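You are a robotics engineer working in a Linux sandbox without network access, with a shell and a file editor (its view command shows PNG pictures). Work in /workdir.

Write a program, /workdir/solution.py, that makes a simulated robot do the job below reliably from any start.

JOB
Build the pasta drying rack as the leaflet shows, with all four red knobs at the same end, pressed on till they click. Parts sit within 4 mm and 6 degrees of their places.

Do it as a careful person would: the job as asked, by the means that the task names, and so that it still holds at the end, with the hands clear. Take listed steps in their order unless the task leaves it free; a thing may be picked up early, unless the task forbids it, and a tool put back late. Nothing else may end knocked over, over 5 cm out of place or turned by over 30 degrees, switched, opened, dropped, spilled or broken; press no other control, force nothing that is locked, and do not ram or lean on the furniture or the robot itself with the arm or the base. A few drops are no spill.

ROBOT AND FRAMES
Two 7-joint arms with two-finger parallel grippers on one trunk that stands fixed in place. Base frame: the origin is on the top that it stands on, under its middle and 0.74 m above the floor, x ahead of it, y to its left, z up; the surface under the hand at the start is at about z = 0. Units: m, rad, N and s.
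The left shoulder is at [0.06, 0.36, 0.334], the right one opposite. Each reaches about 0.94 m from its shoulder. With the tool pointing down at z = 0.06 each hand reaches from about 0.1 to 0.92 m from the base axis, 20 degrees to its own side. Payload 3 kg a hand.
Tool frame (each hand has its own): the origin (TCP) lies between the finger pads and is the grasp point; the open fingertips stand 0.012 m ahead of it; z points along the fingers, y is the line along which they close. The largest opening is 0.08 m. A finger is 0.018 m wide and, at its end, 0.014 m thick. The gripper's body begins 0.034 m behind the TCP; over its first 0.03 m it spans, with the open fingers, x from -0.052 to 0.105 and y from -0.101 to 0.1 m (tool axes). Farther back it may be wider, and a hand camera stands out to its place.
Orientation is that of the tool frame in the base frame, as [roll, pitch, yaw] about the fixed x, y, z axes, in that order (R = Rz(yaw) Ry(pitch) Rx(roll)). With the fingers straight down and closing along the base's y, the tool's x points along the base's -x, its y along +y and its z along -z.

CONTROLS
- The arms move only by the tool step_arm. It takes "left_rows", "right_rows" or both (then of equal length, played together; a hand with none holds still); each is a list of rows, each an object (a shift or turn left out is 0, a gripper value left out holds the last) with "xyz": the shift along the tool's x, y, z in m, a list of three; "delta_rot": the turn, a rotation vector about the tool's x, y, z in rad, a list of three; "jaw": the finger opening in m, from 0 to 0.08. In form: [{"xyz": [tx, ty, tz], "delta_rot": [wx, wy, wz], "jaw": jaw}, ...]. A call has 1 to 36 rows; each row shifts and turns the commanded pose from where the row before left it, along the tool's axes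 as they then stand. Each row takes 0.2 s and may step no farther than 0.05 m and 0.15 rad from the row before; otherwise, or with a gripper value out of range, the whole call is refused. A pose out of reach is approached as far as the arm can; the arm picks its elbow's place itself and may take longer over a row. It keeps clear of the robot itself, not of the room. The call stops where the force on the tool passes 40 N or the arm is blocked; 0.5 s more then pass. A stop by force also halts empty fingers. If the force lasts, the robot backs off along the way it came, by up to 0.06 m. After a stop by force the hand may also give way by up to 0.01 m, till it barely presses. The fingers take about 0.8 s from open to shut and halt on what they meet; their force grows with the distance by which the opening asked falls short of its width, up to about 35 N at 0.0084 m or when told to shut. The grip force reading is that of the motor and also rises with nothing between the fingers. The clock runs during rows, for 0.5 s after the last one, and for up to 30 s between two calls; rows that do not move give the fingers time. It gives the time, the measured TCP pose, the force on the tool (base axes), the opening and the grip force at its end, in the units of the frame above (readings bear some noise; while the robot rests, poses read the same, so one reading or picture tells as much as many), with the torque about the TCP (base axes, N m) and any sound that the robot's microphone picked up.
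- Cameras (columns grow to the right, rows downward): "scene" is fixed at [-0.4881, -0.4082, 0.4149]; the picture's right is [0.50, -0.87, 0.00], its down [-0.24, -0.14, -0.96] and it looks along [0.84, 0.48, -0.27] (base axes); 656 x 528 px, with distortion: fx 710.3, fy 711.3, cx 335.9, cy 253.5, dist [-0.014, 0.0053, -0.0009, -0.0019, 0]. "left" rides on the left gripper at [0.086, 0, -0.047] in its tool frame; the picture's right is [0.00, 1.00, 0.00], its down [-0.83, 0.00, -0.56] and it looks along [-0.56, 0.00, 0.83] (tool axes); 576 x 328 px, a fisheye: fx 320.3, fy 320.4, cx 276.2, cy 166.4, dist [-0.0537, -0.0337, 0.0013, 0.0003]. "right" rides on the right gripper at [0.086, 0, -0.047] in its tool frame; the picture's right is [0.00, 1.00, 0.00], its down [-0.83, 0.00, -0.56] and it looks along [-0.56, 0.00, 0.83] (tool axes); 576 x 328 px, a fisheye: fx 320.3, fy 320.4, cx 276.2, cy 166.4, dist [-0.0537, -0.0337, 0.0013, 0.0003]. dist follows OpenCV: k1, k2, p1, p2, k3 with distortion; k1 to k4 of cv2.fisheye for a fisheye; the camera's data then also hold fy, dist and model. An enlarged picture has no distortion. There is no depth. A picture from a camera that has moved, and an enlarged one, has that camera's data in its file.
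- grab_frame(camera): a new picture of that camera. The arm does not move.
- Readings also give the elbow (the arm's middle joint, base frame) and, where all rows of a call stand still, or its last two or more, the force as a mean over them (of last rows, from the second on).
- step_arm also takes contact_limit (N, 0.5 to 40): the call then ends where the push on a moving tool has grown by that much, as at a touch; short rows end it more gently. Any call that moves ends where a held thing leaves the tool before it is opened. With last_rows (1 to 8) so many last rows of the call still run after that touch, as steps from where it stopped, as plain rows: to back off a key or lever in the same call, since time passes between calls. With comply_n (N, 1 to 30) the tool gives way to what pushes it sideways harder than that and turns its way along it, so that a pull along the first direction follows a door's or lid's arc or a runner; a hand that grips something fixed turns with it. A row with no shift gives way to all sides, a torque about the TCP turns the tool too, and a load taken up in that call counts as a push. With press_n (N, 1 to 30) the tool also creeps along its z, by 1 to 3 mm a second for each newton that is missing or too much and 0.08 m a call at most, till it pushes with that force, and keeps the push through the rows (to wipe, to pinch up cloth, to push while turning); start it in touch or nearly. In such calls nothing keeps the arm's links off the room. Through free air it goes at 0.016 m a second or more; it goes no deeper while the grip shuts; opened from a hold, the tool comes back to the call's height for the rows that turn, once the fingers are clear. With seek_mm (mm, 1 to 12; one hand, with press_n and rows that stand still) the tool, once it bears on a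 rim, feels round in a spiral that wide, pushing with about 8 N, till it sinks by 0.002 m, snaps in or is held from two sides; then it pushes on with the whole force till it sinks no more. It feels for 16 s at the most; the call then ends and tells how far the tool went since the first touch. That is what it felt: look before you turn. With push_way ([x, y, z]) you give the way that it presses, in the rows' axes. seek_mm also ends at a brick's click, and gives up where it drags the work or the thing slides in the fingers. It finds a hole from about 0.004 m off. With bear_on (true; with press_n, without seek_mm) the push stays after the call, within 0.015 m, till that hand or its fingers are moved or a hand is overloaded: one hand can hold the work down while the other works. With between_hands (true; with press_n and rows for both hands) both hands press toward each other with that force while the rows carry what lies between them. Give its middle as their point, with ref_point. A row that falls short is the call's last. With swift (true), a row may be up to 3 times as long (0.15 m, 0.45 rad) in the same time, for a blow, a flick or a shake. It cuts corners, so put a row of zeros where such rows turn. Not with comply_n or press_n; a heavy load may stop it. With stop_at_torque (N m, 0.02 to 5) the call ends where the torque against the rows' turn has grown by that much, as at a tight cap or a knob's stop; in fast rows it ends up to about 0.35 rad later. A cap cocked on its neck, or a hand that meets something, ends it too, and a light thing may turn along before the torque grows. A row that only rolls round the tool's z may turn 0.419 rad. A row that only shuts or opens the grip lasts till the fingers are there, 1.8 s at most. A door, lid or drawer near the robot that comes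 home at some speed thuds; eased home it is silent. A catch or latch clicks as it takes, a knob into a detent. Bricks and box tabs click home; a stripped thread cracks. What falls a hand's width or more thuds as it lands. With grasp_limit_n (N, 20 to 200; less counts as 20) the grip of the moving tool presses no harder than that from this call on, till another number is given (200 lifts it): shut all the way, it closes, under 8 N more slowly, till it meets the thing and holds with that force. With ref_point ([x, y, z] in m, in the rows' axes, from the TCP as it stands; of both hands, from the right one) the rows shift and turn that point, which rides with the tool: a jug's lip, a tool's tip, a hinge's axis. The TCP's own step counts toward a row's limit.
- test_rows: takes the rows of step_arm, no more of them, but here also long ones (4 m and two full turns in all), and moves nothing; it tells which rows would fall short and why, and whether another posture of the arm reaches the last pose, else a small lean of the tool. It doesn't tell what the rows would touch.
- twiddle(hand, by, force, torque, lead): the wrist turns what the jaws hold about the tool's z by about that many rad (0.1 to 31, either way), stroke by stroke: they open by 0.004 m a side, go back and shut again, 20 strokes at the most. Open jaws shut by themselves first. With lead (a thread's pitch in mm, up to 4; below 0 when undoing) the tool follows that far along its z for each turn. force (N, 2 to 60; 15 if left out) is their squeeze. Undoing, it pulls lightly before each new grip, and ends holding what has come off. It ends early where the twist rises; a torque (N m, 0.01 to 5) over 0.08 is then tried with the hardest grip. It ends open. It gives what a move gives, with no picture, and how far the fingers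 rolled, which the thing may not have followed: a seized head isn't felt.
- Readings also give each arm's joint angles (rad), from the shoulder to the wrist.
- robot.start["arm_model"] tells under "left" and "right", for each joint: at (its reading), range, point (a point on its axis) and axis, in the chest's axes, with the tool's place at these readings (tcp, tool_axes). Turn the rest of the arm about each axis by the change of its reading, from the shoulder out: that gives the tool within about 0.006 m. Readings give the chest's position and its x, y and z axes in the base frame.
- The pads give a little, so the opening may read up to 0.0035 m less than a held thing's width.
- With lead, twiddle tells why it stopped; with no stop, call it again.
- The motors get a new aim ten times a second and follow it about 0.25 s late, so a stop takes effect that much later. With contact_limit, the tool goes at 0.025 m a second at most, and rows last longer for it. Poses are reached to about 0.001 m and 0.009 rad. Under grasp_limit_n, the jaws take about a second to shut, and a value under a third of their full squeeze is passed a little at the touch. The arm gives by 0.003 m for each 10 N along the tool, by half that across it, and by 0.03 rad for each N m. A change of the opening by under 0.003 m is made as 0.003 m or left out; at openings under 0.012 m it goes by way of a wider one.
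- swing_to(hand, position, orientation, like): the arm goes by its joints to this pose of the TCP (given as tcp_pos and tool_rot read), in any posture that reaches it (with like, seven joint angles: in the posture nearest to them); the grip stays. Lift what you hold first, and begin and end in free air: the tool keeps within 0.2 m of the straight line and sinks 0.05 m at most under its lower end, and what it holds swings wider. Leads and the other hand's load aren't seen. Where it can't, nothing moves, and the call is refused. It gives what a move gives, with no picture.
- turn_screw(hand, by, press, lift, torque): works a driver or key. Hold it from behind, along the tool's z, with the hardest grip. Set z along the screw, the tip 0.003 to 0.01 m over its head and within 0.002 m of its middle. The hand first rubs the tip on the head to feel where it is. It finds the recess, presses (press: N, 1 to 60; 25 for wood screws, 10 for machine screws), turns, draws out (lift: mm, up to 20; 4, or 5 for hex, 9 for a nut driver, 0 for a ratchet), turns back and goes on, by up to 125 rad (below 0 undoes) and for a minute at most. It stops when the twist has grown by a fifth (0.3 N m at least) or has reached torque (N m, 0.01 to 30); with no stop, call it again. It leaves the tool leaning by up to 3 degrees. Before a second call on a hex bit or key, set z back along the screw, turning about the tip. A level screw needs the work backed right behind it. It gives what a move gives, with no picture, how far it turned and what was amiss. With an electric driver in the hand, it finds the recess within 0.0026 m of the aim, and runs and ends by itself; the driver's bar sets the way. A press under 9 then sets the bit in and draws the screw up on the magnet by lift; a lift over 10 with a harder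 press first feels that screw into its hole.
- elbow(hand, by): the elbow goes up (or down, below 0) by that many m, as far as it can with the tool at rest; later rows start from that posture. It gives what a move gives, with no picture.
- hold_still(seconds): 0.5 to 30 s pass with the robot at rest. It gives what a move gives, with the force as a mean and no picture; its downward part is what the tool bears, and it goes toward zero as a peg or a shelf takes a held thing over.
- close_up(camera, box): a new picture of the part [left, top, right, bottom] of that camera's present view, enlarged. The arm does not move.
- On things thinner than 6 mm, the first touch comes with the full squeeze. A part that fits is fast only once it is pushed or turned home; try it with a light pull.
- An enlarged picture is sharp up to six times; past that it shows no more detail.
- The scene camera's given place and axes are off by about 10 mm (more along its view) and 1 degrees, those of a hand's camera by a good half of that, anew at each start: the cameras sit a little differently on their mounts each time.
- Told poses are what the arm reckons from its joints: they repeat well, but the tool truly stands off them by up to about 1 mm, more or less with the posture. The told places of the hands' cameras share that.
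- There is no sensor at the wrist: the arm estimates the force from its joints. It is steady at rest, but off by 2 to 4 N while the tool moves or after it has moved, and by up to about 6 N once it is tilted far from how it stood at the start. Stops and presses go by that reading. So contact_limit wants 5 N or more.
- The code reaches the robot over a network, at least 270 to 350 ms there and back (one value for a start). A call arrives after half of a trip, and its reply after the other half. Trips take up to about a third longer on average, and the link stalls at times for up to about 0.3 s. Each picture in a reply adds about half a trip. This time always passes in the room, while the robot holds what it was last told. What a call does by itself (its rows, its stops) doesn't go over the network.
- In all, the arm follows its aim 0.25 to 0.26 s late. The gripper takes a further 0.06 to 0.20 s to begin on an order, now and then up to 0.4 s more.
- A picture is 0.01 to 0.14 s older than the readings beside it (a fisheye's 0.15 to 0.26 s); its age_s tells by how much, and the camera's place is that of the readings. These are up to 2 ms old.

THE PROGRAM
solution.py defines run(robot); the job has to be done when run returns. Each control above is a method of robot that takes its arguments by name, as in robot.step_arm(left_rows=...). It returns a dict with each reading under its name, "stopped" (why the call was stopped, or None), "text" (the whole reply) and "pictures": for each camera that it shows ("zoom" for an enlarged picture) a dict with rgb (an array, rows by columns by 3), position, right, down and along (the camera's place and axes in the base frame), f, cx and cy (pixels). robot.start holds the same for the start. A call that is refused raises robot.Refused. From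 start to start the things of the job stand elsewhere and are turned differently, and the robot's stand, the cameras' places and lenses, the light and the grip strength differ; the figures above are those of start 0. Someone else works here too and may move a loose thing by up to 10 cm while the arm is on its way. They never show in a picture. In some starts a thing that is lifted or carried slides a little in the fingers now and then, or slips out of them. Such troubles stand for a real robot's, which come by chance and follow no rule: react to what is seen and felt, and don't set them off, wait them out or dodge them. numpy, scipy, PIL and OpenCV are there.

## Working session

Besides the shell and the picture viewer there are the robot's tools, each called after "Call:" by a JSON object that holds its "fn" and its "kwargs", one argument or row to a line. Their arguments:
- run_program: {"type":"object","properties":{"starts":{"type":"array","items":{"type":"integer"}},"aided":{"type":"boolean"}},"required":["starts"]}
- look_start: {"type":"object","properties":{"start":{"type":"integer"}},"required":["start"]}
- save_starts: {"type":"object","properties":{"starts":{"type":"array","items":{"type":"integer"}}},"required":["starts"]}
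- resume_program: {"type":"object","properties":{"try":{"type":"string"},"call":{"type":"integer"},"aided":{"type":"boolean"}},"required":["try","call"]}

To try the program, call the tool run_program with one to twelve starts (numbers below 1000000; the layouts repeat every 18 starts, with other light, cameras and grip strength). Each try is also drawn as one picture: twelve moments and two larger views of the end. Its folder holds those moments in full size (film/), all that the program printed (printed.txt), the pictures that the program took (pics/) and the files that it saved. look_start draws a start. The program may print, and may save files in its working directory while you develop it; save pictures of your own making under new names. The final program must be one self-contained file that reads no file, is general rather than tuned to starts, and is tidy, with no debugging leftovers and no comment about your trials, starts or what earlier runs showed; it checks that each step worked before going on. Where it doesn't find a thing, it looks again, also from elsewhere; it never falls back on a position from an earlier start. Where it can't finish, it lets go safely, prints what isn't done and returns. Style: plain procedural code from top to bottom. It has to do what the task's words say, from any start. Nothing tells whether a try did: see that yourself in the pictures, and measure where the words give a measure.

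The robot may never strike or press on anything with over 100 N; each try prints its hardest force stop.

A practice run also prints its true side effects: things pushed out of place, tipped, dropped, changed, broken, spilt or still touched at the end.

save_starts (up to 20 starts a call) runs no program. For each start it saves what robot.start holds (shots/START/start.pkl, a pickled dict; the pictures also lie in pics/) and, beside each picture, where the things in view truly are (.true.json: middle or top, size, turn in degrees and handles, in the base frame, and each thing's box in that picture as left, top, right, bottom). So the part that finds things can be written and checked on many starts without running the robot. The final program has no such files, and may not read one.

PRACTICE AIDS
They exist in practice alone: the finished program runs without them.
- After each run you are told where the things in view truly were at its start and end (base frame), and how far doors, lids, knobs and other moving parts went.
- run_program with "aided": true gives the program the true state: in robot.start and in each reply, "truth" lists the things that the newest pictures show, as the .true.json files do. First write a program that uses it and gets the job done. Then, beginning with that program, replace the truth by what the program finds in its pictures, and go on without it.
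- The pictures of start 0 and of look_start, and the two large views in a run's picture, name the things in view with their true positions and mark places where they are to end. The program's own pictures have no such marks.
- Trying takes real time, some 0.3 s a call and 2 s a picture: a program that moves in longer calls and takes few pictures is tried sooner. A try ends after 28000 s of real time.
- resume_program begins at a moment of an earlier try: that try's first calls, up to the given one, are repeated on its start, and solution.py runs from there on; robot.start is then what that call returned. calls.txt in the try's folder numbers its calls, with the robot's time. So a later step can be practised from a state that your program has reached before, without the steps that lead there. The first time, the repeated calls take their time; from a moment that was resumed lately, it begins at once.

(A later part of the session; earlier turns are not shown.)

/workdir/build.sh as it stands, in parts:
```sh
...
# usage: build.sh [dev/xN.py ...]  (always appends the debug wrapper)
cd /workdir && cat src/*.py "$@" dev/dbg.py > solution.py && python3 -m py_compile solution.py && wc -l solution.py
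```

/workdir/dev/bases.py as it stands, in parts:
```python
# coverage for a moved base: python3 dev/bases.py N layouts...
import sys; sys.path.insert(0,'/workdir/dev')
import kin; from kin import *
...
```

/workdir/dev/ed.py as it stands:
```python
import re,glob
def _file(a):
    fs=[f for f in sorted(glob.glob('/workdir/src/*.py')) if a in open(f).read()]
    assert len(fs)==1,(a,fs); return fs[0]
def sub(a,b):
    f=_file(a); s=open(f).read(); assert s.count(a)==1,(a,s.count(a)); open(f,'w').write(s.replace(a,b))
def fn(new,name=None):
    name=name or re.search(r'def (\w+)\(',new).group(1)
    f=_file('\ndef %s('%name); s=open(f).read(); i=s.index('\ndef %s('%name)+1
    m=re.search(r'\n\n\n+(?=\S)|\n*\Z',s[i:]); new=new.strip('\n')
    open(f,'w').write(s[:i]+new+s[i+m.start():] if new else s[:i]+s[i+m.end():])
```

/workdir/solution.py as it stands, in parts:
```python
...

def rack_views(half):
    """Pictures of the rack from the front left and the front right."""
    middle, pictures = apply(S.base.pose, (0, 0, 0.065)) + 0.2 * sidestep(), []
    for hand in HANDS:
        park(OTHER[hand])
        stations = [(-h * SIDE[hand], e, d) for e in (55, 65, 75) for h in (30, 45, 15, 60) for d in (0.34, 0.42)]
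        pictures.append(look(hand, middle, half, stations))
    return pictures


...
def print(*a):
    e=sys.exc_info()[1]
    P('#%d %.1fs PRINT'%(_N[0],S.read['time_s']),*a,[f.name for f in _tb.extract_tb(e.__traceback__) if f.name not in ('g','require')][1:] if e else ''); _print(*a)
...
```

```bash
cd /workdir && cat src/c_vision.py; awk 'length>120' src/*.py; cat src/*.py > tmp/clean.py; python3 -m pyflakes tmp/clean.py 2>&1 | head
```

```text
# ---------------------------------------------------------------- pictures

def told_pose(picture):
    axes = np.c_[picture['right'], picture['down'], picture['along']]
    return frame(picture['position'], Rotation.from_matrix(axes).as_matrix())


def exact_tool(hand, picture=None):
    """The tool's pose by way of its camera's told place, which bears less noise than the readings."""
    told = told_pose(picture or call('grab_frame', camera=hand)['pictures'][hand])
    mounts = S.mounts[hand]
    mounts[tuple(np.round(joints(hand), 1))] = inv(tool(hand)) @ told
    mean = np.mean(list(mounts.values()), axis=0)
    return told @ inv(frame(mean[:3, 3], Rotation.from_matrix(mean[:3, :3]).as_matrix()))


def snap(hand, point, half):
    """An undistorted close-up from this hand that reaches half to either side of the point."""
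    lens = S.lens[hand]
    height, width = lens['rgb'].shape[:2]
    seen = apply(inv(tool(hand) @ S.eye[hand]), point)
    ends = (seen[:2] + [(-half, 0), (half, 0)]) / max(seen[2], 0.02)
    matrix = np.array([[lens['f'], 0, lens['cx']], [0, lens['fy'], lens['cy']], [0, 0, 1]])
    ends = cv2.fisheye.distortPoints(ends[None], matrix, np.array(lens['dist'], float))[0]
    left, row = int(np.clip(ends[0, 0], 0, width - 40)), int(np.clip(ends[:, 1].mean(), 8, height - 8))
    box = [left, row - 8, int(np.clip(ends[1, 0], left + 40, width)), row + 8]
    picture = call('close_up', camera=hand, box=box)['pictures']['zoom']
    pose = exact_tool(hand, picture)
    return SimpleNamespace(rgb=picture['rgb'].astype(np.float32), f=picture['f'], hand=hand, tool=pose,
                           centre=np.array([picture['cx'], picture['cy']]) - 0.5, pose=pose @ S.eye[hand],
                           opening=opening(hand), hands=[hand_blocks(h) for h in HANDS])


def viewpoint(hand, point, heading, elevation, distance):
    """The tool pose whose camera sees the point from that far, toward heading, from that elevation."""
    sight = np.interp(elevation, (30, 90), (42, 20))  # angle of the line of sight off the fingers
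    pose = downward((0, 0, 0), heading, elevation - 90 + sight)
    ray = (turn('z', heading) @ turn('y', elevation))[:3, 0]
    pose[:3, 3] = point - distance * ray - apply(pose, S.eye[hand][:3, 3])
    return pose


def look(hand, point, half, stations):
    """A close-up from the first of the stations (heading, elevation, distance) that the hand gets to."""
    for station in stations:
        pose = viewpoint(hand, np.array(point), *station)
        if reachable(hand, [pose], opening(hand), margin=0.015, load=S.held[hand]) and travel(hand, pose):
            return snap(hand, point, half)
    raise Setback(f'the {hand} hand found no place to look from')


def look_down(hand, point, half, distance):
    bearing = np.degrees(np.arctan2(*(np.array(point) - S.arm[hand].points[0])[1::-1]))
    stations = [(bearing / 2 + h, e, distance + d) for d in (0, 0.08, 0.16, 0.24) for e in (90, 100, 75)
                for h in (0, 50, -50)]
    return look(hand, point, half, stations)


def in_hue(picture):
    """The picture without its shadows and highlights."""
    rgb = picture.rgb + 4
    return SimpleNamespace(**{**vars(picture), 'rgb': 400 * rgb / rgb.sum(2, keepdims=True)})


def project(picture, points):
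    """Pixels of points given in the camera's frame."""
    return points[..., :2] / np.maximum(points[..., 2:], 1e-3) * picture.f + picture.centre


# ---------------------------------------------------------------- fitting models to edges

WIDE = (0.006, 0.004, 0.002, 0.001)  # how far edges are sought in each round of a fit from a rough guess


def outline(picture, edges, seen):
    """The samples that face the camera, for a model posed at seen in the camera's frame."""
    toward = unit(inv(seen)[:3, 3] - edges[:, :3])
    points = edges[:, :3] + edges[:, 12:] * unit(np.cross(edges[:, 3:6], toward))
    ahead = apply(seen, points)
    pixels = project(picture, ahead)
    tangents = unit(project(picture, apply(seen, points + 1e-4 * edges[:, 3:6])) - pixels)
    facing = np.maximum((edges[:, 6:9] * toward).sum(1), (edges[:, 9:12] * toward).sum(1)) >= 0
    inside = ((pixels > 4) & (pixels < np.array(picture.rgb.shape[1::-1]) - 5)).all(1)
    keep = facing & inside & (ahead[:, 2] > 0.02)
    return points[keep], pixels[keep], tangents[keep], ahead[keep, 2]


def scan(picture, edges, seen, reach):
    """Colour steps within reach (m) across the model's edges: their offsets (px) and strengths."""
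    points, pixels, tangents, depth = outline(picture, edges, seen)
    if len(points) < 8:
        return None
    span = max(2., reach * picture.f / np.median(depth))
    normals, offsets = tangents[:, ::-1] * (-1, 1), np.arange(-span - 3, span + 3, 0.5)
    across = pixels[:, None] + offsets[:, None] * normals[:, None]
    strips = np.array([cv2.remap(picture.rgb, (across + a * tangents[:, None]).astype(np.float32), None,
                                 cv2.INTER_CUBIC, borderMode=cv2.BORDER_REPLICATE) for a in range(-2, 3)])
    slope = 2 * norm(gaussian_filter1d(strips.mean(0), 1.6, axis=1, order=1), axis=2)
    skew = norm(gaussian_filter1d(strips[3:].sum(0) - strips[:2].sum(0), 1.6, axis=1), axis=2) / 6
    before, here, after = slope[:, :-2], slope[:, 1:-1], slope[:, 2:]
    peak = (here > before) & (here >= after) & (here > np.maximum(2.5, 2 * skew[:, 1:-1]))
    offsets = offsets[1:-1] + peak * 0.25 * (before - after) / np.minimum(before - 2 * here + after, -1e-6)
    return SimpleNamespace(picture=picture, points=points, pixels=pixels, normals=normals, span=span,
                           offsets=offsets, strength=peak * here / (here + 8),
                           near=np.maximum(1.2, 0.0004 * picture.f / depth))


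def fit(views, spread, reaches):
    """Fits parameters, expected within spread of zero, to views (picture, edges, parameters -> seen).

    Gives the parameters and the share of the model that lies on edges, in which rare directions count more.
    """
    values, spread = np.zeros(len(spread)), np.maximum(spread, 1e-7)
    for reach in reaches:
        scans = [(scan(picture, edges, place(values), reach), place) for picture, edges, place in views]
        scans = [(s, place) for s, place in scans if s]
        if not scans:
            return values, 0.

        def offsets(trial):
            return [((project(s.picture, apply(place(trial), s.points)) - s.pixels) * s.normals).sum(1)
                    for s, place in scans]

        for narrow in (0.7, 0.5, 0.35, 0.25):
            now, misses, weights = offsets(values), [], []
            for at, (s, _) in zip(now, scans):
                score = s.strength * np.exp(-0.5 * ((s.offsets - at[:, None]) / max(0.7, s.span * narrow)) ** 2)
                best = np.arange(len(at)), score.argmax(1)
                misses.append(s.offsets[best] - at)
                weights.append(score[best])
            now, misses, weights = map(np.concatenate, (now, misses, weights))
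            slopes = np.array([np.concatenate(offsets(values + e)) - now for e in 1e-6 * np.eye(len(values))]) / 1e-6
            weighted = 0.1 * slopes * weights
            values = values + np.linalg.solve(weighted @ slopes.T + np.diag(spread ** -2),
                                              weighted @ misses - values / spread ** 2)
    on_edge = (abs(misses) < np.concatenate([s.near for s, _ in scans])) & (weights > 0)
    rarity = np.concatenate([1 / (abs(s.normals @ s.normals.T) > 0.8).sum(1) for s, _ in scans])
    return values, (on_edge.mean() + on_edge @ rarity / max(rarity.sum(), 2 * len(scans))) / 2


def in_sight(eye, points, hands, apart=()):
    """Which of the points no hand or known thing hides from a camera at eye."""
    things = [t for t in S.things if t.shape.hides and not any(t is a for a in apart)]
    into, half = placed_blocks(hands + [(t.shape.blocks, t.pose) for t in things])
    eye = in_blocks(into, eye[None, :3, 3])
    rays = in_blocks(into, points) - eye + 1e-9
    a, b = (half - 0.0005 - eye) / rays, (0.0005 - half - eye) / rays
    enter, leave = np.minimum(a, b).max(2), np.maximum(a, b).min(2)
    return ~((enter < leave) & (enter * norm(rays, axis=2) > 0.03) & (enter < 1)).any(0)


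def locate(pictures, shape, guess, spread, reaches=(0.004, 0.002, 0.001), apart=(), pointing=0.):
    """Refines a part's pose within spread (three shifts in m, three turns in rad, in its own axes).

    With pointing (rad), the pictures' own poses are corrected too, so that they agree on the part.
    """
    def eye(i, values):
        return pictures[i].pose @ frame(axes=rotation([*values[6 + 2 * i:8 + 2 * i], 0]))

    itself = note(shape, guess)
    views = [(in_hue(p) if shape.glossy else p,
              shape.edges[in_sight(p.pose, apply(guess, shape.edges[:, :3]), p.hands, apart)],
              lambda values, i=i: inv(eye(i, values)) @ guess @ twist(values)) for i, p in enumerate(pictures)]
    forget(itself)
    values, share = fit(views, np.r_[spread, [pointing] * 2 * len(pictures)], reaches)
    for i, picture in enumerate(pictures):
        picture.pose = eye(i, values)
    return guess @ twist(values), share


def best_fit(pictures, shape, trials, spread, enough, favour=0., reaches=WIDE, **options):
    """Locates a part from each trial pose in turn till its share is enough; gives the best pose and its share.

    The first trial's fit stands unless another one is better by more than favour.
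    """
    fits = []
    for guess in trials:
        copies = list(map(copy, pictures))
        fits.append((*locate(copies, shape, guess, spread, reaches, **options), copies))
        if fits[-1][1] > enough:
            break
    pose, share, copies = max(fits, key=lambda item: item[1] + favour * (item is fits[0]))
    for picture, corrected in zip(pictures, copies):
        picture.pose = corrected.pose
    return pose, share


# ---------------------------------------------------------------- calibrating the hand cameras

def calibrate_on_fingers(hand):
    """Finds how the camera truly sits on the hand from its view of the fingers at three openings."""
    pictures = []
    for width in (0.012, 0.04, OPEN):
        set_jaw(hand, width)
        pictures.append(snap(hand, apply(tool(hand), (0, 0, -0.005)), 0.035 + width / 2))
    ticks = np.arange(-0.02, 0.0201, 0.0008)
    trials = np.array(list(product(ticks, ticks, np.arange(-0.036, 0.0361, 0.0024))), np.float32)
    score = 0
    for picture in pictures:
        points, _, tangents, _ = outline(picture, finger_edges(picture.opening)[::3], inv(S.eye[hand]))
        smooth = cv2.GaussianBlur(picture.rgb, (0, 0), 0.005 * picture.f)
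        dx, dy = (cv2.Sobel(smooth, -1, *order) for order in ((1, 0), (0, 1)))
        for point, tangent in zip(apply(inv(S.eye[hand]), points), tangents):
            u, v = np.clip(np.rint(project(picture, point - trials)).astype(int), 0, len(smooth) - 1).T
            across = norm(dx[v, u] * tangent[1] - dy[v, u] * tangent[0], axis=1)
            along = norm(dx[v, u] * tangent[0] + dy[v, u] * tangent[1], axis=1)
            score = score + across / (across + 3 * along + 30)
    rough = S.eye[hand] @ frame(trials[score.argmax()])
    views = [(p, finger_edges(p.opening), lambda six: inv(twist(six) @ rough)) for p in pictures]
    six, share = fit(views, [0.005] * 3 + [0.02] * 3, (0.0015, 0.0008, 0.0004))
    require(share > 0.8, f'the {hand} camera does not make out its fingers')
    S.eye[hand] = twist(six) @ rough


def calibrate_on_base(hand):
    """Finds the camera's tilt, which the fingers show poorly, from three views of the base."""
    middle, mount = S.base.pose[:3, 3], S.eye[hand]
    pictures = [look(hand, middle, 0.15, [(heading * h, elevation, d) for d in (0.28, 0.36, 0.44) for h in (1, 0.6)])
                for heading, elevation in ((-80 * SIDE[hand], 55), (0, 90), (80 * SIDE[hand], 80))]
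    views = [(p, BASE.edges[in_sight(p.pose, apply(S.base.pose, BASE.edges[:, :3]), p.hands)],
              lambda values, p=p: inv(p.tool @ twist(values) @ mount) @ S.base.pose @ twist(values[6:]))
             for p in pictures]
    spread = (0.0002, 0.0002, 0.0002, 0.002, 0.008, 0.002, 0.004, 0.004, 0.001, 0.001, 0.001, 0.03)
    values, share = fit(views, spread, WIDE)
    require(share > 0.6, 'the base is not where it was put')
    S.eye[hand], S.base.pose = twist(values) @ mount, S.base.pose @ twist(values[6:])
python3.13: No module named pyflakes
```

```bash
cd /workdir && cat > final.sh <<'X'
#!/bin/bash
cd /workdir && python3 - <<'Y'
import re,glob
s=''.join(open(f).read() for f in sorted(glob.glob('src/*.py')))
s=re.sub(r'\n+(# -{20,} )',r'\n\n\n\1',s)
s=re.sub(r'\n{4,}','\n\n\n',s).rstrip('\n')+'\n'
open('solution.py','w').write(s)
Y
python3 -m py_compile solution.py && wc -l solution.py && awk 'length>120' solution.py
X
chmod +x final.sh; python3 - <<'X'
import sys; sys.path.insert(0,'/workdir/dev')
from ed import *
sub("\ndef rack_views(half):","# ---------------------------------------------------------------- watching the rack\n\ndef rack_views(half):")
X
./final.sh; python3 - <<'X'
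import ast,re
s=open('/workdir/solution.py').read()
t=ast.parse(s)
names=[n.name for n in t.body if isinstance(n,ast.FunctionDef)]
for n in t.body:
    if isinstance(n,ast.Assign):
        for x in ast.walk(n.targets[0]):
            if isinstance(x,ast.Name): names.append(x.id)
    if isinstance(n,(ast.Import,ast.ImportFrom)): names+=[a.asname or a.name for a in n.names]
print([n for n in names if len(re.findall(r'\b%s\b'%n,s))<2])
X
grep -n -B3 -A2 "watching the rack" solution.py; df -h /workdir | tail -1
```

```text
1728 solution.py
[]
1328-    enlist(S.base, 0)
1329-
1330-
1331:# ---------------------------------------------------------------- watching the rack
1332-
1333-def rack_views(half):
/dev/vda        252G   15G   67G  19% /
```

Call:
{"fn": "run_program", "kwargs": {
  "starts": [184,185,186,187,188,189,190,191,192,193,194,195]
}}

```text
start 184: the program ran to its end; ended at 1536 s after 724 calls; force stops 0; side effects: none; picture: runs/046_start184/film.png
truly, at the start (base frame, m): pasta rack base middle [0.256, 0.103, 0.019], turned 174.0 degrees; flour tray middle [0.424, -0.093, 0.018], turned -141.0 degrees; rack upright middle [0.342, -0.242, 0.094], turned -86.0 degrees; rack upright middle [0.347, -0.307, 0.094], turned -86.0 degrees; drying rod middle [0.229, 0.418, 0.027], turned -178.0 degrees; drying rod middle [0.28, 0.419, 0.027], turned -178.0 degrees; drying rod middle [0.33, 0.42, 0.027], turned -178.0 degrees; drying rod middle [0.38, 0.422, 0.027], turned 1.0 degrees; rod knob middle [0.246, -0.104, 0.021], turned 4.0 degrees; rod knob middle [0.251, -0.163, 0.021], turned 4.0 degrees; rod knob middle [0.306, -0.099, 0.021], turned 4.0 degrees; rod knob middle [0.311, -0.159, 0.021], turned 4.0 degrees;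 pasta rack leaflet middle [0.543, 0.317, 0.133], turned -90.0 degrees; upright board middle [0.339, -0.197, 0.015], turned -86.0 degrees; rod board middle [0.304, 0.42, 0.014], turned -89.0 degrees
truly, at the end (base frame, m): pasta rack base middle [0.349, 0.107, 0.019], turned 92.0 degrees; flour tray middle [0.349, 0.107, 0.04], turned 92.0 degrees; rack upright middle [0.346, 0.197, 0.094], turned 92.0 degrees; rack upright middle [0.351, 0.017, 0.094], turned 92.0 degrees; drying rod middle [0.415, 0.111, 0.159], turned -178.0 degrees; drying rod middle [0.371, 0.11, 0.159], turned -178.0 degrees; drying rod middle [0.326, 0.108, 0.159], turned -178.0 degrees; drying rod middle [0.282, 0.106, 0.159], turned -178.0 degrees; rod knob middle [0.374, 0.001, 0.159], turned 2.0 degrees; rod knob middle [0.419, 0.002, 0.159], turned 2.0 degrees; rod knob middle [0.286, -0.003, 0.159], turned 2.0 degrees; rod knob middle [0.329, -0.001, 0.159], turned 2.0 degrees; gingham napkin middle [0.326, -0.518, 0.021], its own corners [[0.291, -0.467, 0.0], [0.237, -0.538, 0.0], [0.437, -0.616, 0.0], [0.397, -0.449, 0.0]], 32% lying open; pasta rack leaflet middle [0.543, 0.317, 0.133], turned -90.0 degrees; rod board middle [0.305, 0.42, 0.014], turned -89.0 degrees
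Setback: the rod missed its hole.
The rack is built.

start 185: the program ran to its end; ended at 1370 s after 678 calls; force stops 0; side effects: none; picture: runs/046_start185/film.png
truly, at the start (base frame, m): pasta rack base middle [0.337, 0.195, 0.019], turned -99.0 degrees; flour tray middle [0.442, -0.021, 0.018], turned -126.0 degrees; rack upright middle [0.328, -0.16, 0.094], turned -90.0 degrees; rack upright middle [0.328, -0.225, 0.094], turned -90.0 degrees; drying rod middle [0.245, 0.563, 0.027], turned 174.0 degrees; drying rod middle [0.295, 0.557, 0.027], turned 174.0 degrees; drying rod middle [0.346, 0.552, 0.027], turned 174.0 degrees; drying rod middle [0.395, 0.547, 0.027], turned -6.0 degrees; rod knob middle [0.243, -0.015, 0.021], turned 0.0 degrees; rod knob middle [0.243, -0.075, 0.021], turned 0.0 degrees; rod knob middle [0.303, -0.015, 0.021], turned 0.0 degrees; rod knob middle [0.303, -0.075, 0.021], turned 0.0 degrees; pasta rack leaflet middle [0.596, 0.498, 0.133], turned -85.0 degrees; rod board middle [0.32, 0.555, 0.014], turned -96.0 degrees
truly, at the end (base frame, m): pasta rack base middle [0.37, 0.195, 0.019], turned -90.0 degrees; flour tray middle [0.369, 0.194, 0.04], turned -90.0 degrees; rack upright middle [0.37, 0.285, 0.094], turned 90.0 degrees; rack upright middle [0.369, 0.105, 0.094], turned 90.0 degrees; drying rod middle [0.436, 0.196, 0.159], turned 180.0 degrees; drying rod middle [0.391, 0.197, 0.159], turned 180.0 degrees; drying rod middle [0.348, 0.197, 0.159], turned 180.0 degrees; drying rod middle [0.304, 0.197, 0.159], turned 180.0 degrees; rod knob middle [0.347, 0.088, 0.159], turned 0.0 degrees; rod knob middle [0.435, 0.087, 0.159], turned 0.0 degrees; rod knob middle [0.304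, 0.088, 0.159], turned 0.0 degrees; rod knob middle [0.391, 0.087, 0.159], turned 0.0 degrees; gingham napkin middle [0.326, -0.418, 0.021], its own corners [[0.291, -0.367, 0.0], [0.237, -0.438, 0.0], [0.437, -0.516, 0.0], [0.397, -0.349, 0.0]], 32% lying open; pasta rack leaflet middle [0.596, 0.498, 0.133], turned -85.0 degrees; rod board middle [0.32, 0.555, 0.014], turned -96.0 degrees
The rack is built.

start 186: the program ran to its end; ended at 1562 s after 721 calls; force stops 0; side effects: none; picture: runs/046_start186/film.png
truly, at the start (base frame, m): pasta rack base middle [0.243, 0.104, 0.019], turned 42.0 degrees; flour tray middle [0.418, -0.16, 0.018], turned -132.0 degrees; rack upright middle [0.354, -0.252, 0.094], turned -78.0 degrees; rack upright middle [0.367, -0.316, 0.094], turned -78.0 degrees; drying rod middle [0.227, 0.412, 0.027], turned -168.0 degrees; drying rod middle [0.276, 0.423, 0.027], turned -168.0 degrees; drying rod middle [0.326, 0.433, 0.027], turned -168.0 degrees; drying rod middle [0.374, 0.444, 0.027], turned 12.0 degrees; rod knob middle [0.241, -0.127, 0.021], turned 12.0 degrees; rod knob middle [0.253, -0.186, 0.021], turned 12.0 degrees; rod knob middle [0.3, -0.115, 0.021], turned 12.0 degrees; rod knob middle [0.312, -0.174, 0.021], turned 12.0 degrees; pasta rack leaflet middle [0.579, 0.34, 0.133], turned -86.0 degrees; rod board middle [0.301, 0.428, 0.014], turned -78.0 degrees
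truly, at the end (base frame, m): pasta rack base middle [0.373, 0.113, 0.019], turned 89.0 degrees; flour tray middle [0.373, 0.114, 0.04], turned -92.0 degrees; rack upright middle [0.376, 0.203, 0.094], turned 89.0 degrees; rack upright middle [0.371, 0.024, 0.094], turned 89.0 degrees; drying rod middle [0.44, 0.114, 0.159], turned 178.0 degrees; drying rod middle [0.396, 0.114, 0.159], turned 178.0 degrees; drying rod middle [0.352, 0.116, 0.159], turned 179.0 degrees; drying rod middle [0.307, 0.116, 0.159], turned 179.0 degrees; rod knob middle [0.393, 0.005, 0.159], turned -1.0 degrees; rod knob middle [0.437, 0.005, 0.159], turned -2.0 degrees; rod knob middle [0.304, 0.007, 0.159], turned -1.0 degrees; rod knob middle [0.349, 0.007, 0.159], turned -1.0 degrees; gingham napkin middle [0.326, -0.518, 0.021], its own corners [[0.291, -0.467, 0.0], [0.237, -0.538, 0.0], [0.437, -0.616, 0.0], [0.397, -0.449, 0.0]], 32% lying open; pasta rack leaflet middle [0.579, 0.34, 0.133], turned -86.0 degrees; rod board middle [0.302, 0.428, 0.014], turned -78.0 degrees
Setback: the rod missed its hole.
The rack is built.

start 187: the program ran to its end; ended at 1638 s after 738 calls; force stops 0; side effects: none; picture: runs/046_start187/film.png
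truly, at the start (base frame, m): pasta rack base middle [0.258, 0.034, 0.019], turned 0.0 degrees; flour tray middle [0.434, -0.143, 0.018], turned 45.0 degrees; rack upright middle [0.321, -0.25, 0.094], turned -93.0 degrees; rack upright middle [0.318, -0.315, 0.094], turned -93.0 degrees; drying rod middle [0.242, 0.335, 0.027], turned -178.0 degrees; drying rod middle [0.292, 0.337, 0.027], turned -178.0 degrees; drying rod middle [0.343, 0.339, 0.027], turned -178.0 degrees; drying rod middle [0.392, 0.34, 0.027], turned 2.0 degrees; rod knob middle [0.243, -0.101, 0.021], turned -3.0 degrees; rod knob middle [0.24, -0.16, 0.021], turned -3.0 degrees; rod knob middle [0.303, -0.104, 0.021], turned -3.0 degrees; rod knob middle [0.3, -0.163, 0.021], turned -3.0 degrees; pasta rack leaflet middle [0.567, 0.323, 0.133], turned -84.0 degrees; rod board middle [0.317, 0.338, 0.014], turned -88.0 degrees; upright board middle [0.323, -0.205, 0.015], turned -93.0 degrees; gingham napkin middle [0.326, -0.518, 0.021], its own corners [[0.291, -0.467, 0.0], [0.237, -0.538, 0.0], [0.437, -0.616, 0.0], [0.397, -0.449, 0.0]], 32% lying open
truly, at the end (base frame, m): pasta rack base middle [0.41, 0.071, 0.019], turned 90.0 degrees; flour tray middle [0.409, 0.069, 0.04], turned 90.0 degrees; rack upright middle [0.411, 0.161, 0.094], turned -90.0 degrees; rack upright middle [0.41, -0.019, 0.094], turned -90.0 degrees; drying rod middle [0.477, 0.072, 0.159], turned 0.0 degrees; drying rod middle [0.433, 0.072, 0.159], turned 180.0 degrees; drying rod middle [0.388, 0.072, 0.159], turned 180.0 degrees; drying rod middle [0.344, 0.073, 0.159], turned 180.0 degrees; rod knob middle [0.388, -0.037, 0.159], turned 0.0 degrees; rod knob middle [0.477, -0.037, 0.159], turned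 0.0 degrees; rod knob middle [0.344, -0.037, 0.159], turned 0.0 degrees; rod knob middle [0.432, -0.037, 0.159], turned 0.0 degrees; gingham napkin middle [0.326, -0.518, 0.021], its own corners [[0.291, -0.467, 0.0], [0.237, -0.538, 0.0], [0.437, -0.616, 0.0], [0.397, -0.449, 0.0]], 32% lying open; pasta rack leaflet middle [0.567, 0.323, 0.133], turned -84.0 degrees; rod board middle [0.317, 0.338, 0.014], turned -88.0 degrees
Setback: the knob slipped out of the fingers.
The rack is built.

start 188: the program ran to its end; ended at 1429 s after 675 calls; force stops 0; side effects: none; picture: runs/046_start188/film.png
truly, at the start (base frame, m): pasta rack base middle [0.291, 0.128, 0.019], turned 93.0 degrees; flour tray middle [0.43, -0.101, 0.018], turned -125.0 degrees; rack upright middle [0.328, -0.21, 0.094], turned -90.0 degrees; rack upright middle [0.328, -0.275, 0.094], turned -90.0 degrees; drying rod middle [0.24, 0.502, 0.027], turned 175.0 degrees; drying rod middle [0.29, 0.497, 0.027], turned 175.0 degrees; drying rod middle [0.341, 0.492, 0.027], turned 175.0 degrees; drying rod middle [0.39, 0.488, 0.027], turned -5.0 degrees; rod knob middle [0.243, -0.065, 0.021], turned 0.0 degrees; rod knob middle [0.243, -0.125, 0.021], turned 0.0 degrees; rod knob middle [0.303, -0.065, 0.021], turned 0.0 degrees; rod knob middle [0.303, -0.125, 0.021], turned 0.0 degrees; pasta rack leaflet middle [0.581, 0.362, 0.133], turned -82.0 degrees; rod board middle [0.315, 0.495, 0.014], turned -95.0 degrees; upright board middle [0.328, -0.165, 0.015], turned -90.0 degrees
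truly, at the end (base frame, m): pasta rack base middle [0.37, 0.134, 0.019], turned 90.0 degrees; flour tray middle [0.369, 0.135, 0.04], turned -91.0 degrees; rack upright middle [0.369, 0.224, 0.094], turned 90.0 degrees; rack upright middle [0.369, 0.045, 0.094], turned 90.0 degrees; drying rod middle [0.435, 0.135, 0.159], turned -180.0 degrees; drying rod middle [0.391, 0.137, 0.159], turned -180.0 degrees; drying rod middle [0.346, 0.136, 0.159], turned -180.0 degrees; drying rod middle [0.303, 0.135, 0.159], turned -180.0 degrees; rod knob middle [0.347, 0.027, 0.159], turned 0.0 degrees; rod knob middle [0.435, 0.026, 0.159], turned 0.0 degrees; rod knob middle [0.303, 0.026, 0.159], turned 0.0 degrees; rod knob middle [0.391, 0.028, 0.159], turned 0.0 degrees; gingham napkin middle [0.326, -0.468, 0.021], its own corners [[0.291, -0.417, 0.0], [0.237, -0.488, 0.0], [0.437, -0.566, 0.0], [0.397, -0.399, 0.0]], 32% lying open; pasta rack leaflet middle [0.581, 0.362, 0.133], turned -82.0 degrees; rod board middle [0.315, 0.495, 0.014], turned -95.0 degrees
The rack is built.

start 189: the program ran to its end; ended at 1449 s after 692 calls; force stops 0; side effects: none; picture: runs/046_start189/film.png
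truly, at the start (base frame, m): pasta rack base middle [0.191, 0.157, 0.019], turned -166.0 degrees; flour tray middle [0.404, -0.115, 0.018], turned 83.0 degrees; rack upright middle [0.332, -0.206, 0.094], turned -107.0 degrees; rack upright middle [0.314, -0.268, 0.094], turned -107.0 degrees; drying rod middle [0.251, 0.443, 0.027], turned 170.0 degrees; drying rod middle [0.301, 0.434, 0.027], turned 170.0 degrees; drying rod middle [0.351, 0.426, 0.027], turned 170.0 degrees; drying rod middle [0.4, 0.417, 0.027], turned -10.0 degrees; rod knob middle [0.292, -0.043, 0.021], turned -17.0 degrees; rod knob middle [0.275, -0.1, 0.021], turned -17.0 degrees; rod knob middle [0.35, -0.06, 0.021], turned -17.0 degrees; rod knob middle [0.333, -0.117, 0.021], turned -17.0 degrees; pasta rack leaflet middle [0.574, 0.363, 0.133], turned -91.0 degrees; rod board middle [0.325, 0.43, 0.014], turned -100.0 degrees; upright board middle [0.345, -0.163, 0.015], turned -107.0 degrees
truly, at the end (base frame, m): pasta rack base middle [0.369, 0.141, 0.019], turned -90.0 degrees; flour tray middle [0.368, 0.14, 0.04], turned 91.0 degrees; rack upright middle [0.369, 0.23, 0.094], turned -90.0 degrees; rack upright middle [0.37, 0.051, 0.094], turned -90.0 degrees; drying rod middle [0.436, 0.142, 0.159], turned -180.0 degrees; drying rod middle [0.391, 0.142, 0.159], turned -180.0 degrees; drying rod middle [0.347, 0.142, 0.159], turned -180.0 degrees; drying rod middle [0.304, 0.142, 0.159], turned -180.0 degrees; rod knob middle [0.347, 0.032, 0.159], turned 0.0 degrees; rod knob middle [0.436, 0.032, 0.159], turned 0.0 degrees; rod knob middle [0.304, 0.033, 0.159], turned 1.0 degrees; rod knob middle [0.391, 0.033, 0.159], turned 0.0 degrees; gingham napkin middle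 [0.326, -0.468, 0.021], its own corners [[0.291, -0.417, 0.0], [0.237, -0.488, 0.0], [0.437, -0.566, 0.0], [0.397, -0.399, 0.0]], 32% lying open; pasta rack leaflet middle [0.574, 0.363, 0.133], turned -91.0 degrees; rod board middle [0.325, 0.43, 0.014], turned -100.0 degrees
Setback: the base did not follow the hand.
The rack is built.

start 190: the program ran to its end; ended at 3387 s after 1530 calls; force stops 0; side effects: none; picture: runs/046_start190/film.png
truly, at the start (base frame, m): pasta rack base middle [0.136, 0.159, 0.019], turned 180.0 degrees; flour tray middle [0.354, -0.048, 0.018], turned -121.0 degrees; rack upright middle [0.271, -0.214, 0.094], turned -89.0 degrees; rack upright middle [0.272, -0.279, 0.094], turned -89.0 degrees; drying rod middle [0.194, 0.472, 0.027], turned -175.0 degrees; drying rod middle [0.244, 0.477, 0.027], turned -175.0 degrees; drying rod middle [0.295, 0.481, 0.027], turned -175.0 degrees; drying rod middle [0.344, 0.485, 0.027], turned 5.0 degrees; rod knob middle [0.183, -0.071, 0.021], turned 1.0 degrees; rod knob middle [0.184, -0.131, 0.021], turned 1.0 degrees; rod knob middle [0.243, -0.07, 0.021], turned 1.0 degrees; rod knob middle [0.244, -0.13, 0.021], turned 1.0 degrees; pasta rack leaflet middle [0.553, 0.433, 0.133], turned -90.0 degrees; rod board middle [0.269, 0.479, 0.014], turned -85.0 degrees; upright board middle [0.27, -0.169, 0.015], turned -89.0 degrees
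truly, at the end (base frame, m): pasta rack base middle [0.358, 0.167, 0.019], turned -91.0 degrees; flour tray middle [0.358, 0.168, 0.04], turned -92.0 degrees; rack upright middle [0.36, 0.257, 0.094], turned 89.0 degrees; rack upright middle [0.356, 0.077, 0.094], turned -91.0 degrees; drying rod middle [0.424, 0.183, 0.159], turned 179.0 degrees; drying rod middle [0.38, 0.17, 0.159], turned 179.0 degrees; drying rod middle [0.337, 0.171, 0.159], turned 179.0 degrees; drying rod middle [0.293, 0.17, 0.159], turned 179.0 degrees; rod knob middle [0.29, 0.061, 0.159], turned -1.0 degrees; rod knob middle [0.184, -0.131, 0.021], turned 1.0 degrees; rod knob middle [0.203, -0.098, 0.021], turned 133.0 degrees; rod knob middle [0.211, -0.124, 0.021], turned -172.0 degrees; pasta rack leaflet middle [0.553, 0.433, 0.133], turned -90.0 degrees; gingham napkin middle [0.276, -0.468, 0.021], its own corners [[0.241, -0.417, 0.0], [0.187, -0.488, 0.0], [0.387, -0.566, 0.0], [0.347, -0.399, 0.0]], 32% lying open; rod board middle [0.269, 0.479, 0.014], turned -85.0 degrees
Setback: the base did not follow the hand.
Setback: the upright slipped out of the fingers.
Setback: the rod slipped out of the fingers.
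Setback: no knob is where it seemed to be.
Setback: no knob is where it seemed to be.
Setback: no knob is where it seemed to be.
Setback: no knob is where it seemed to be.
Setback: no knob is where it seemed to be.
Setback: no knob is where it seemed to be.
Setback: no knob is where it seemed to be.
Setback: no knob is where it seemed to be.
Setback: no knob is where it seemed to be.
Giving up, as 9 tries have failed. Not done: knob 2, knob 3, knob 4, truing up.

start 191: the program ran to its end; ended at 1496 s after 697 calls; force stops 0; side effects: none; picture: runs/046_start191/film.png
truly, at the start (base frame, m): pasta rack base middle [0.317, 0.15, 0.019], turned -97.0 degrees; flour tray middle [0.429, -0.099, 0.018], turned -33.0 degrees; rack upright middle [0.318, -0.198, 0.094], turned -89.0 degrees; rack upright middle [0.319, -0.263, 0.094], turned -89.0 degrees; drying rod middle [0.253, 0.446, 0.027], turned -165.0 degrees; drying rod middle [0.302, 0.459, 0.027], turned -165.0 degrees; drying rod middle [0.351, 0.473, 0.027], turned -165.0 degrees; drying rod middle [0.398, 0.486, 0.027], turned 15.0 degrees; rod knob middle [0.231, -0.055, 0.021], turned 1.0 degrees; rod knob middle [0.232, -0.114, 0.021], turned 1.0 degrees; rod knob middle [0.291, -0.054, 0.021], turned 1.0 degrees; rod knob middle [0.292, -0.114, 0.021], turned 1.0 degrees; pasta rack leaflet middle [0.609, 0.427, 0.133], turned -91.0 degrees; rod board middle [0.326, 0.466, 0.014], turned -75.0 degrees; upright board middle [0.317, -0.153, 0.015], turned -89.0 degrees
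truly, at the end (base frame, m): pasta rack base middle [0.37, 0.151, 0.019], turned -90.0 degrees; flour tray middle [0.37, 0.15, 0.04], turned -90.0 degrees; rack upright middle [0.37, 0.242, 0.094], turned 90.0 degrees; rack upright middle [0.37, 0.062, 0.094], turned 90.0 degrees; drying rod middle [0.436, 0.153, 0.159], turned 180.0 degrees; drying rod middle [0.392, 0.153, 0.159], turned 179.0 degrees; drying rod middle [0.348, 0.153, 0.159], turned 180.0 degrees; drying rod middle [0.304, 0.153, 0.159], turned -180.0 degrees; rod knob middle [0.348, 0.044, 0.159], turned 0.0 degrees; rod knob middle [0.435, 0.044, 0.159], turned 0.0 degrees; rod knob middle [0.304, 0.044, 0.159], turned 0.0 degrees; rod knob middle [0.391, 0.044, 0.159], turned -1.0 degrees; gingham napkin middle [0.326, -0.468, 0.021], its own corners [[0.291, -0.417, 0.0], [0.237, -0.488, 0.0], [0.437, -0.566, 0.0], [0.397, -0.399, 0.0]], 32% lying open; pasta rack leaflet middle [0.609, 0.427, 0.133], turned -91.0 degrees; rod board middle [0.326, 0.466, 0.014], turned -75.0 degrees
The rack is built.

start 192: the program ran to its end; ended at 1837 s after 803 calls; force stops 0; side effects: none; picture: runs/046_start192/film.png
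truly, at the start (base frame, m): pasta rack base middle [0.246, 0.094, 0.019], turned -175.0 degrees; flour tray middle [0.432, -0.103, 0.018], turned -49.0 degrees; rack upright middle [0.329, -0.258, 0.094], turned -86.0 degrees; rack upright middle [0.334, -0.323, 0.094], turned -86.0 degrees; drying rod middle [0.258, 0.348, 0.027], turned -171.0 degrees; drying rod middle [0.308, 0.355, 0.027], turned -171.0 degrees; drying rod middle [0.358, 0.363, 0.027], turned -171.0 degrees; drying rod middle [0.407, 0.371, 0.027], turned 9.0 degrees; rod knob middle [0.233, -0.12, 0.021], turned 4.0 degrees; rod knob middle [0.238, -0.18, 0.021], turned 4.0 degrees; rod knob middle [0.293, -0.115, 0.021], turned 4.0 degrees; rod knob middle [0.297, -0.175, 0.021], turned 4.0 degrees; pasta rack leaflet middle [0.607, 0.304, 0.133], turned -88.0 degrees; rod board middle [0.332, 0.359, 0.014], turned -81.0 degrees; upright board middle [0.325, -0.213, 0.015], turned -86.0 degrees
truly, at the end (base frame, m): pasta rack base middle [0.3, 0.07, 0.019], turned 90.0 degrees; flour tray middle [0.301, 0.07, 0.04], turned -91.0 degrees; rack upright middle [0.3, 0.16, 0.094], turned 90.0 degrees; rack upright middle [0.3, -0.019, 0.094], turned 90.0 degrees; drying rod middle [0.366, 0.071, 0.159], turned -180.0 degrees; drying rod middle [0.322, 0.073, 0.159], turned -180.0 degrees; drying rod middle [0.278, 0.071, 0.159], turned -180.0 degrees; drying rod middle [0.234, 0.071, 0.159], turned -180.0 degrees; rod knob middle [0.323, -0.037, 0.159], turned 0.0 degrees; rod knob middle [0.366, -0.038, 0.159], turned -180.0 degrees; rod knob middle [0.235, -0.038, 0.159], turned 0.0 degrees; rod knob middle [0.279, -0.038, 0.159], turned 0.0 degrees; gingham napkin middle [0.326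, -0.518, 0.021], its own corners [[0.291, -0.467, 0.0], [0.237, -0.538, 0.0], [0.437, -0.616, 0.0], [0.397, -0.449, 0.0]], 32% lying open; rod board middle [0.332, 0.359, 0.014], turned -81.0 degrees; pasta rack leaflet middle [0.607, 0.304, 0.133], turned -88.0 degrees
Setback: the fingers met something beside the knob.
Setback: the fingers missed the knob.
The rack is built.

start 193: the program ran to its end; ended at 1656 s after 779 calls; force stops 0; side effects: none; picture: runs/046_start193/film.png
truly, at the start (base frame, m): pasta rack base middle [0.241, -0.017, 0.019], turned 144.0 degrees; flour tray middle [0.408, -0.242, 0.018], turned -24.0 degrees; rack upright middle [0.33, -0.349, 0.094], turned -85.0 degrees; rack upright middle [0.335, -0.414, 0.094], turned -85.0 degrees; drying rod middle [0.253, 0.299, 0.027], turned 178.0 degrees; drying rod middle [0.304, 0.297, 0.027], turned 178.0 degrees; drying rod middle [0.355, 0.295, 0.027], turned 178.0 degrees; drying rod middle [0.404, 0.293, 0.027], turned -2.0 degrees; rod knob middle [0.233, -0.212, 0.021], turned 5.0 degrees; rod knob middle [0.238, -0.272, 0.021], turned 5.0 degrees; rod knob middle [0.292, -0.207, 0.021], turned 5.0 degrees; rod knob middle [0.298, -0.266, 0.021], turned 5.0 degrees; pasta rack leaflet middle [0.574, 0.194, 0.133], turned -89.0 degrees; upright board middle [0.326, -0.304, 0.015], turned -85.0 degrees; gingham napkin middle [0.326, -0.618, 0.021], its own corners [[0.291, -0.567, 0.0], [0.237, -0.638, 0.0], [0.436, -0.716, 0.0], [0.397, -0.549, 0.0]], 32% lying open
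truly, at the end (base frame, m): pasta rack base middle [0.37, 0.005, 0.019], turned 90.0 degrees; flour tray middle [0.371, 0.006, 0.04], turned -90.0 degrees; rack upright middle [0.37, -0.085, 0.094], turned 90.0 degrees; rack upright middle [0.37, 0.096, 0.094], turned 90.0 degrees; drying rod middle [0.436, 0.007, 0.159], turned 180.0 degrees; drying rod middle [0.392, 0.007, 0.159], turned 180.0 degrees; drying rod middle [0.348, 0.007, 0.159], turned 180.0 degrees; drying rod middle [0.304, 0.007, 0.159], turned 180.0 degrees; rod knob middle [0.392, -0.102, 0.159], turned 0.0 degrees; rod knob middle [0.435, -0.102, 0.159], turned 0.0 degrees; rod knob middle [0.304, -0.102, 0.159], turned 0.0 degrees; rod knob middle [0.348, -0.102, 0.159], turned 0.0 degrees; gingham napkin middle [0.326, -0.618, 0.021], its own corners [[0.291, -0.567, 0.0], [0.237, -0.638, 0.0], [0.436, -0.716, 0.0], [0.397, -0.549, 0.0]], 32% lying open; upright board middle [0.327, -0.304, 0.015], turned -85.0 degrees; rod board middle [0.329, 0.296, 0.014], turned -92.0 degrees; pasta rack leaflet middle [0.574, 0.194, 0.133], turned -89.0 degrees
The rack is built.

start 194: the program ran to its end; ended at 1348 s after 652 calls; force stops 0; side effects: none; picture: runs/046_start194/film.png
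truly, at the start (base frame, m): pasta rack base middle [0.256, 0.154, 0.019], turned 14.0 degrees; flour tray middle [0.43, -0.068, 0.018], turned -90.0 degrees; rack upright middle [0.422, -0.2, 0.094], turned -72.0 degrees; rack upright middle [0.442, -0.262, 0.094], turned -72.0 degrees; drying rod middle [0.239, 0.398, 0.027], turned -170.0 degrees; drying rod middle [0.289, 0.406, 0.027], turned -170.0 degrees; drying rod middle [0.339, 0.415, 0.027], turned -170.0 degrees; drying rod middle [0.387, 0.423, 0.027], turned 10.0 degrees; rod knob middle [0.297, -0.088, 0.021], turned 18.0 degrees; rod knob middle [0.315, -0.145, 0.021], turned 18.0 degrees; rod knob middle [0.354, -0.07, 0.021], turned 18.0 degrees; rod knob middle [0.372, -0.127, 0.021], turned 18.0 degrees; pasta rack leaflet middle [0.585, 0.349, 0.133], turned -91.0 degrees; rod board middle [0.313, 0.411, 0.014], turned -80.0 degrees; upright board middle [0.408, -0.157, 0.015], turned -72.0 degrees
truly, at the end (base frame, m): pasta rack base middle [0.37, 0.135, 0.019], turned 95.0 degrees; flour tray middle [0.369, 0.135, 0.043], turned -85.0 degrees; rack upright middle [0.363, 0.223, 0.094], turned 95.0 degrees; rack upright middle [0.377, 0.045, 0.094], turned 95.0 degrees; drying rod middle [0.435, 0.141, 0.159], turned -175.0 degrees; drying rod middle [0.392, 0.139, 0.159], turned -175.0 degrees; drying rod middle [0.348, 0.135, 0.159], turned -175.0 degrees; drying rod middle [0.304, 0.131, 0.159], turned -175.0 degrees; rod knob middle [0.401, 0.03, 0.159], turned 5.0 degrees; rod knob middle [0.445, 0.032, 0.159], turned 5.0 degrees; rod knob middle [0.313, 0.022, 0.159], turned 5.0 degrees; rod knob middle [0.357, 0.026, 0.159], turned 5.0 degrees; gingham napkin middle [0.326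, -0.468, 0.021], its own corners [[0.291, -0.417, 0.0], [0.237, -0.488, 0.0], [0.437, -0.566, 0.0], [0.397, -0.399, 0.0]], 32% lying open; pasta rack leaflet middle [0.585, 0.349, 0.133], turned -91.0 degrees; rod board middle [0.313, 0.411, 0.014], turned -80.0 degrees
The rack is built.

start 195: the program ran to its end; ended at 1705 s after 782 calls; force stops 0; side effects: none; picture: runs/046_start195/film.png
truly, at the start (base frame, m): pasta rack base middle [0.339, -0.02, 0.019], turned 0.0 degrees; flour tray middle [0.432, -0.208, 0.018], turned -73.0 degrees; rack upright middle [0.326, -0.301, 0.094], turned -100.0 degrees; rack upright middle [0.315, -0.365, 0.094], turned -100.0 degrees; drying rod middle [0.257, 0.364, 0.027], turned -164.0 degrees; drying rod middle [0.306, 0.378, 0.027], turned -164.0 degrees; drying rod middle [0.355, 0.392, 0.027], turned -164.0 degrees; drying rod middle [0.402, 0.406, 0.027], turned 16.0 degrees; rod knob middle [0.266, -0.144, 0.021], turned -10.0 degrees; rod knob middle [0.256, -0.203, 0.021], turned -10.0 degrees; rod knob middle [0.326, -0.154, 0.021], turned -10.0 degrees; rod knob middle [0.316, -0.213, 0.021], turned -10.0 degrees; pasta rack leaflet middle [0.597, 0.302, 0.133], turned -93.0 degrees; upright board middle [0.334, -0.256, 0.015], turned -100.0 degrees; rod board middle [0.33, 0.385, 0.014], turned -74.0 degrees; gingham napkin middle [0.326, -0.568, 0.021], its own corners [[0.291, -0.517, 0.0], [0.237, -0.588, 0.0], [0.437, -0.666, 0.0], [0.397, -0.499, 0.0]], 32% lying open
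truly, at the end (base frame, m): pasta rack base middle [0.37, 0.06, 0.019], turned 90.0 degrees; flour tray middle [0.37, 0.059, 0.04], turned -90.0 degrees; rack upright middle [0.37, 0.15, 0.094], turned -90.0 degrees; rack upright middle [0.369, -0.031, 0.094], turned -90.0 degrees; drying rod middle [0.436, 0.061, 0.159], turned 180.0 degrees; drying rod middle [0.391, 0.061, 0.159], turned -180.0 degrees; drying rod middle [0.348, 0.061, 0.159], turned 180.0 degrees; drying rod middle [0.304, 0.062, 0.159], turned 180.0 degrees; rod knob middle [0.347, -0.048, 0.159], turned 0.0 degrees; rod knob middle [0.435, -0.048, 0.159], turned 180.0 degrees; rod knob middle [0.303, -0.048, 0.159], turned 0.0 degrees; rod knob middle [0.392, -0.048, 0.159], turned 180.0 degrees; gingham napkin middle [0.326, -0.568, 0.021], its own corners [[0.291, -0.517, 0.0], [0.237, -0.588, 0.0], [0.437, -0.666, 0.0], [0.397, -0.499, 0.0]], 32% lying open; rod board middle [0.33, 0.385, 0.014], turned -74.0 degrees; pasta rack leaflet middle [0.597, 0.302, 0.133], turned -93.0 degrees; upright board middle [0.334, -0.256, 0.015], turned -100.0 degrees
Setback: the base did not follow the hand.
Setback: the base did not follow the hand.
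Setback: the upright missed its slot.
The rack is built.
```

```bash
cd /workdir && ls runs/046_start194 runs/046_start194/film; ls runs/046_start194/pics | wc -l; grep -n "" runs/046_start194/calls.txt | sed -n 100,175p | cut -c1-150
```

```text
runs/046_start194:
calls.txt
film
film.png
pics
printed.txt
solution.py

runs/046_start194/film:
00_0s.png
01_37s.png
02_111s.png
03_162s.png
04_230s.png
05_327s.png
06_462s.png
07_635s.png
08_873s.png
09_1021s.png
10_1198s.png
11_1348s.png
268
100:100 257.9 s swing_to
101:101 258.2 s close_up
102:102 261.1 s swing_to
103:103 261.4 s close_up
104:104 263.5 s step_arm
105:105 264.9 s step_arm
106:106 266.1 s step_arm
107:107 267.5 s step_arm
108:108 269.5 s step_arm
109:109 270.7 s step_arm
110:110 272.6 s step_arm
111:111 272.9 s close_up
112:112 276.8 s swing_to
113:113 278.9 s swing_to
114:114 280.1 s step_arm
115:115 280.4 s close_up
116:116 285.1 s swing_to
117:117 285.4 s close_up
118:118 287.4 s step_arm
119:119 289.3 s swing_to
120:120 289.6 s close_up
121:121 292.8 s step_arm
122:122 294.8 s step_arm
123:123 297.0 s step_arm
124:124 298.9 s step_arm
125:125 300.8 s swing_to
126:126 302.0 s swing_to
127:127 308.9 s step_arm
128:128 311.4 s step_arm
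129:129 312.6 s step_arm
130:130 316.5 s step_arm
131:131 318.9 s swing_to
132:132 321.0 s swing_to
133:133 323.7 s swing_to
134:134 324.0 s close_up
135:135 326.9 s swing_to
136:136 330.6 s swing_to
137:137 330.9 s close_up
138:138 336.9 s swing_to
139:139 339.7 s swing_to
140:140 340.0 s close_up
141:141 342.9 s swing_to
142:142 346.4 s swing_to
143:143 346.6 s close_up
144:144 352.0 s swing_to
145:145 354.2 s swing_to
146:146 354.5 s close_up
147:147 361.3 s swing_to
148:148 361.6 s close_up
149:149 368.3 s step_arm
150:150 370.6 s swing_to
151:151 370.9 s close_up
152:152 374.4 s step_arm
153:153 375.6 s step_arm
154:154 377.8 s step_arm
155:155 380.3 s swing_to
156:156 381.3 s step_arm
157:157 384.4 s swing_to
158:158 386.8 s swing_to
159:159 387.1 s close_up
160:160 391.4 s swing_to
161:161 391.7 s close_up
162:162 393.3 s step_arm
163:163 394.7 s step_arm
164:164 395.9 s step_arm
165:165 396.9 s step_arm
166:166 397.9 s step_arm
167:167 400.7 s step_arm
168:168 401.0 s close_up
169:169 402.9 s step_arm
170:170 403.2 s close_up
171:171 404.6 s step_arm
172:172 408.4 s step_arm
173:173 412.1 s step_arm
174:174 414.3 s step_arm
175:175 415.7 s step_arm
```

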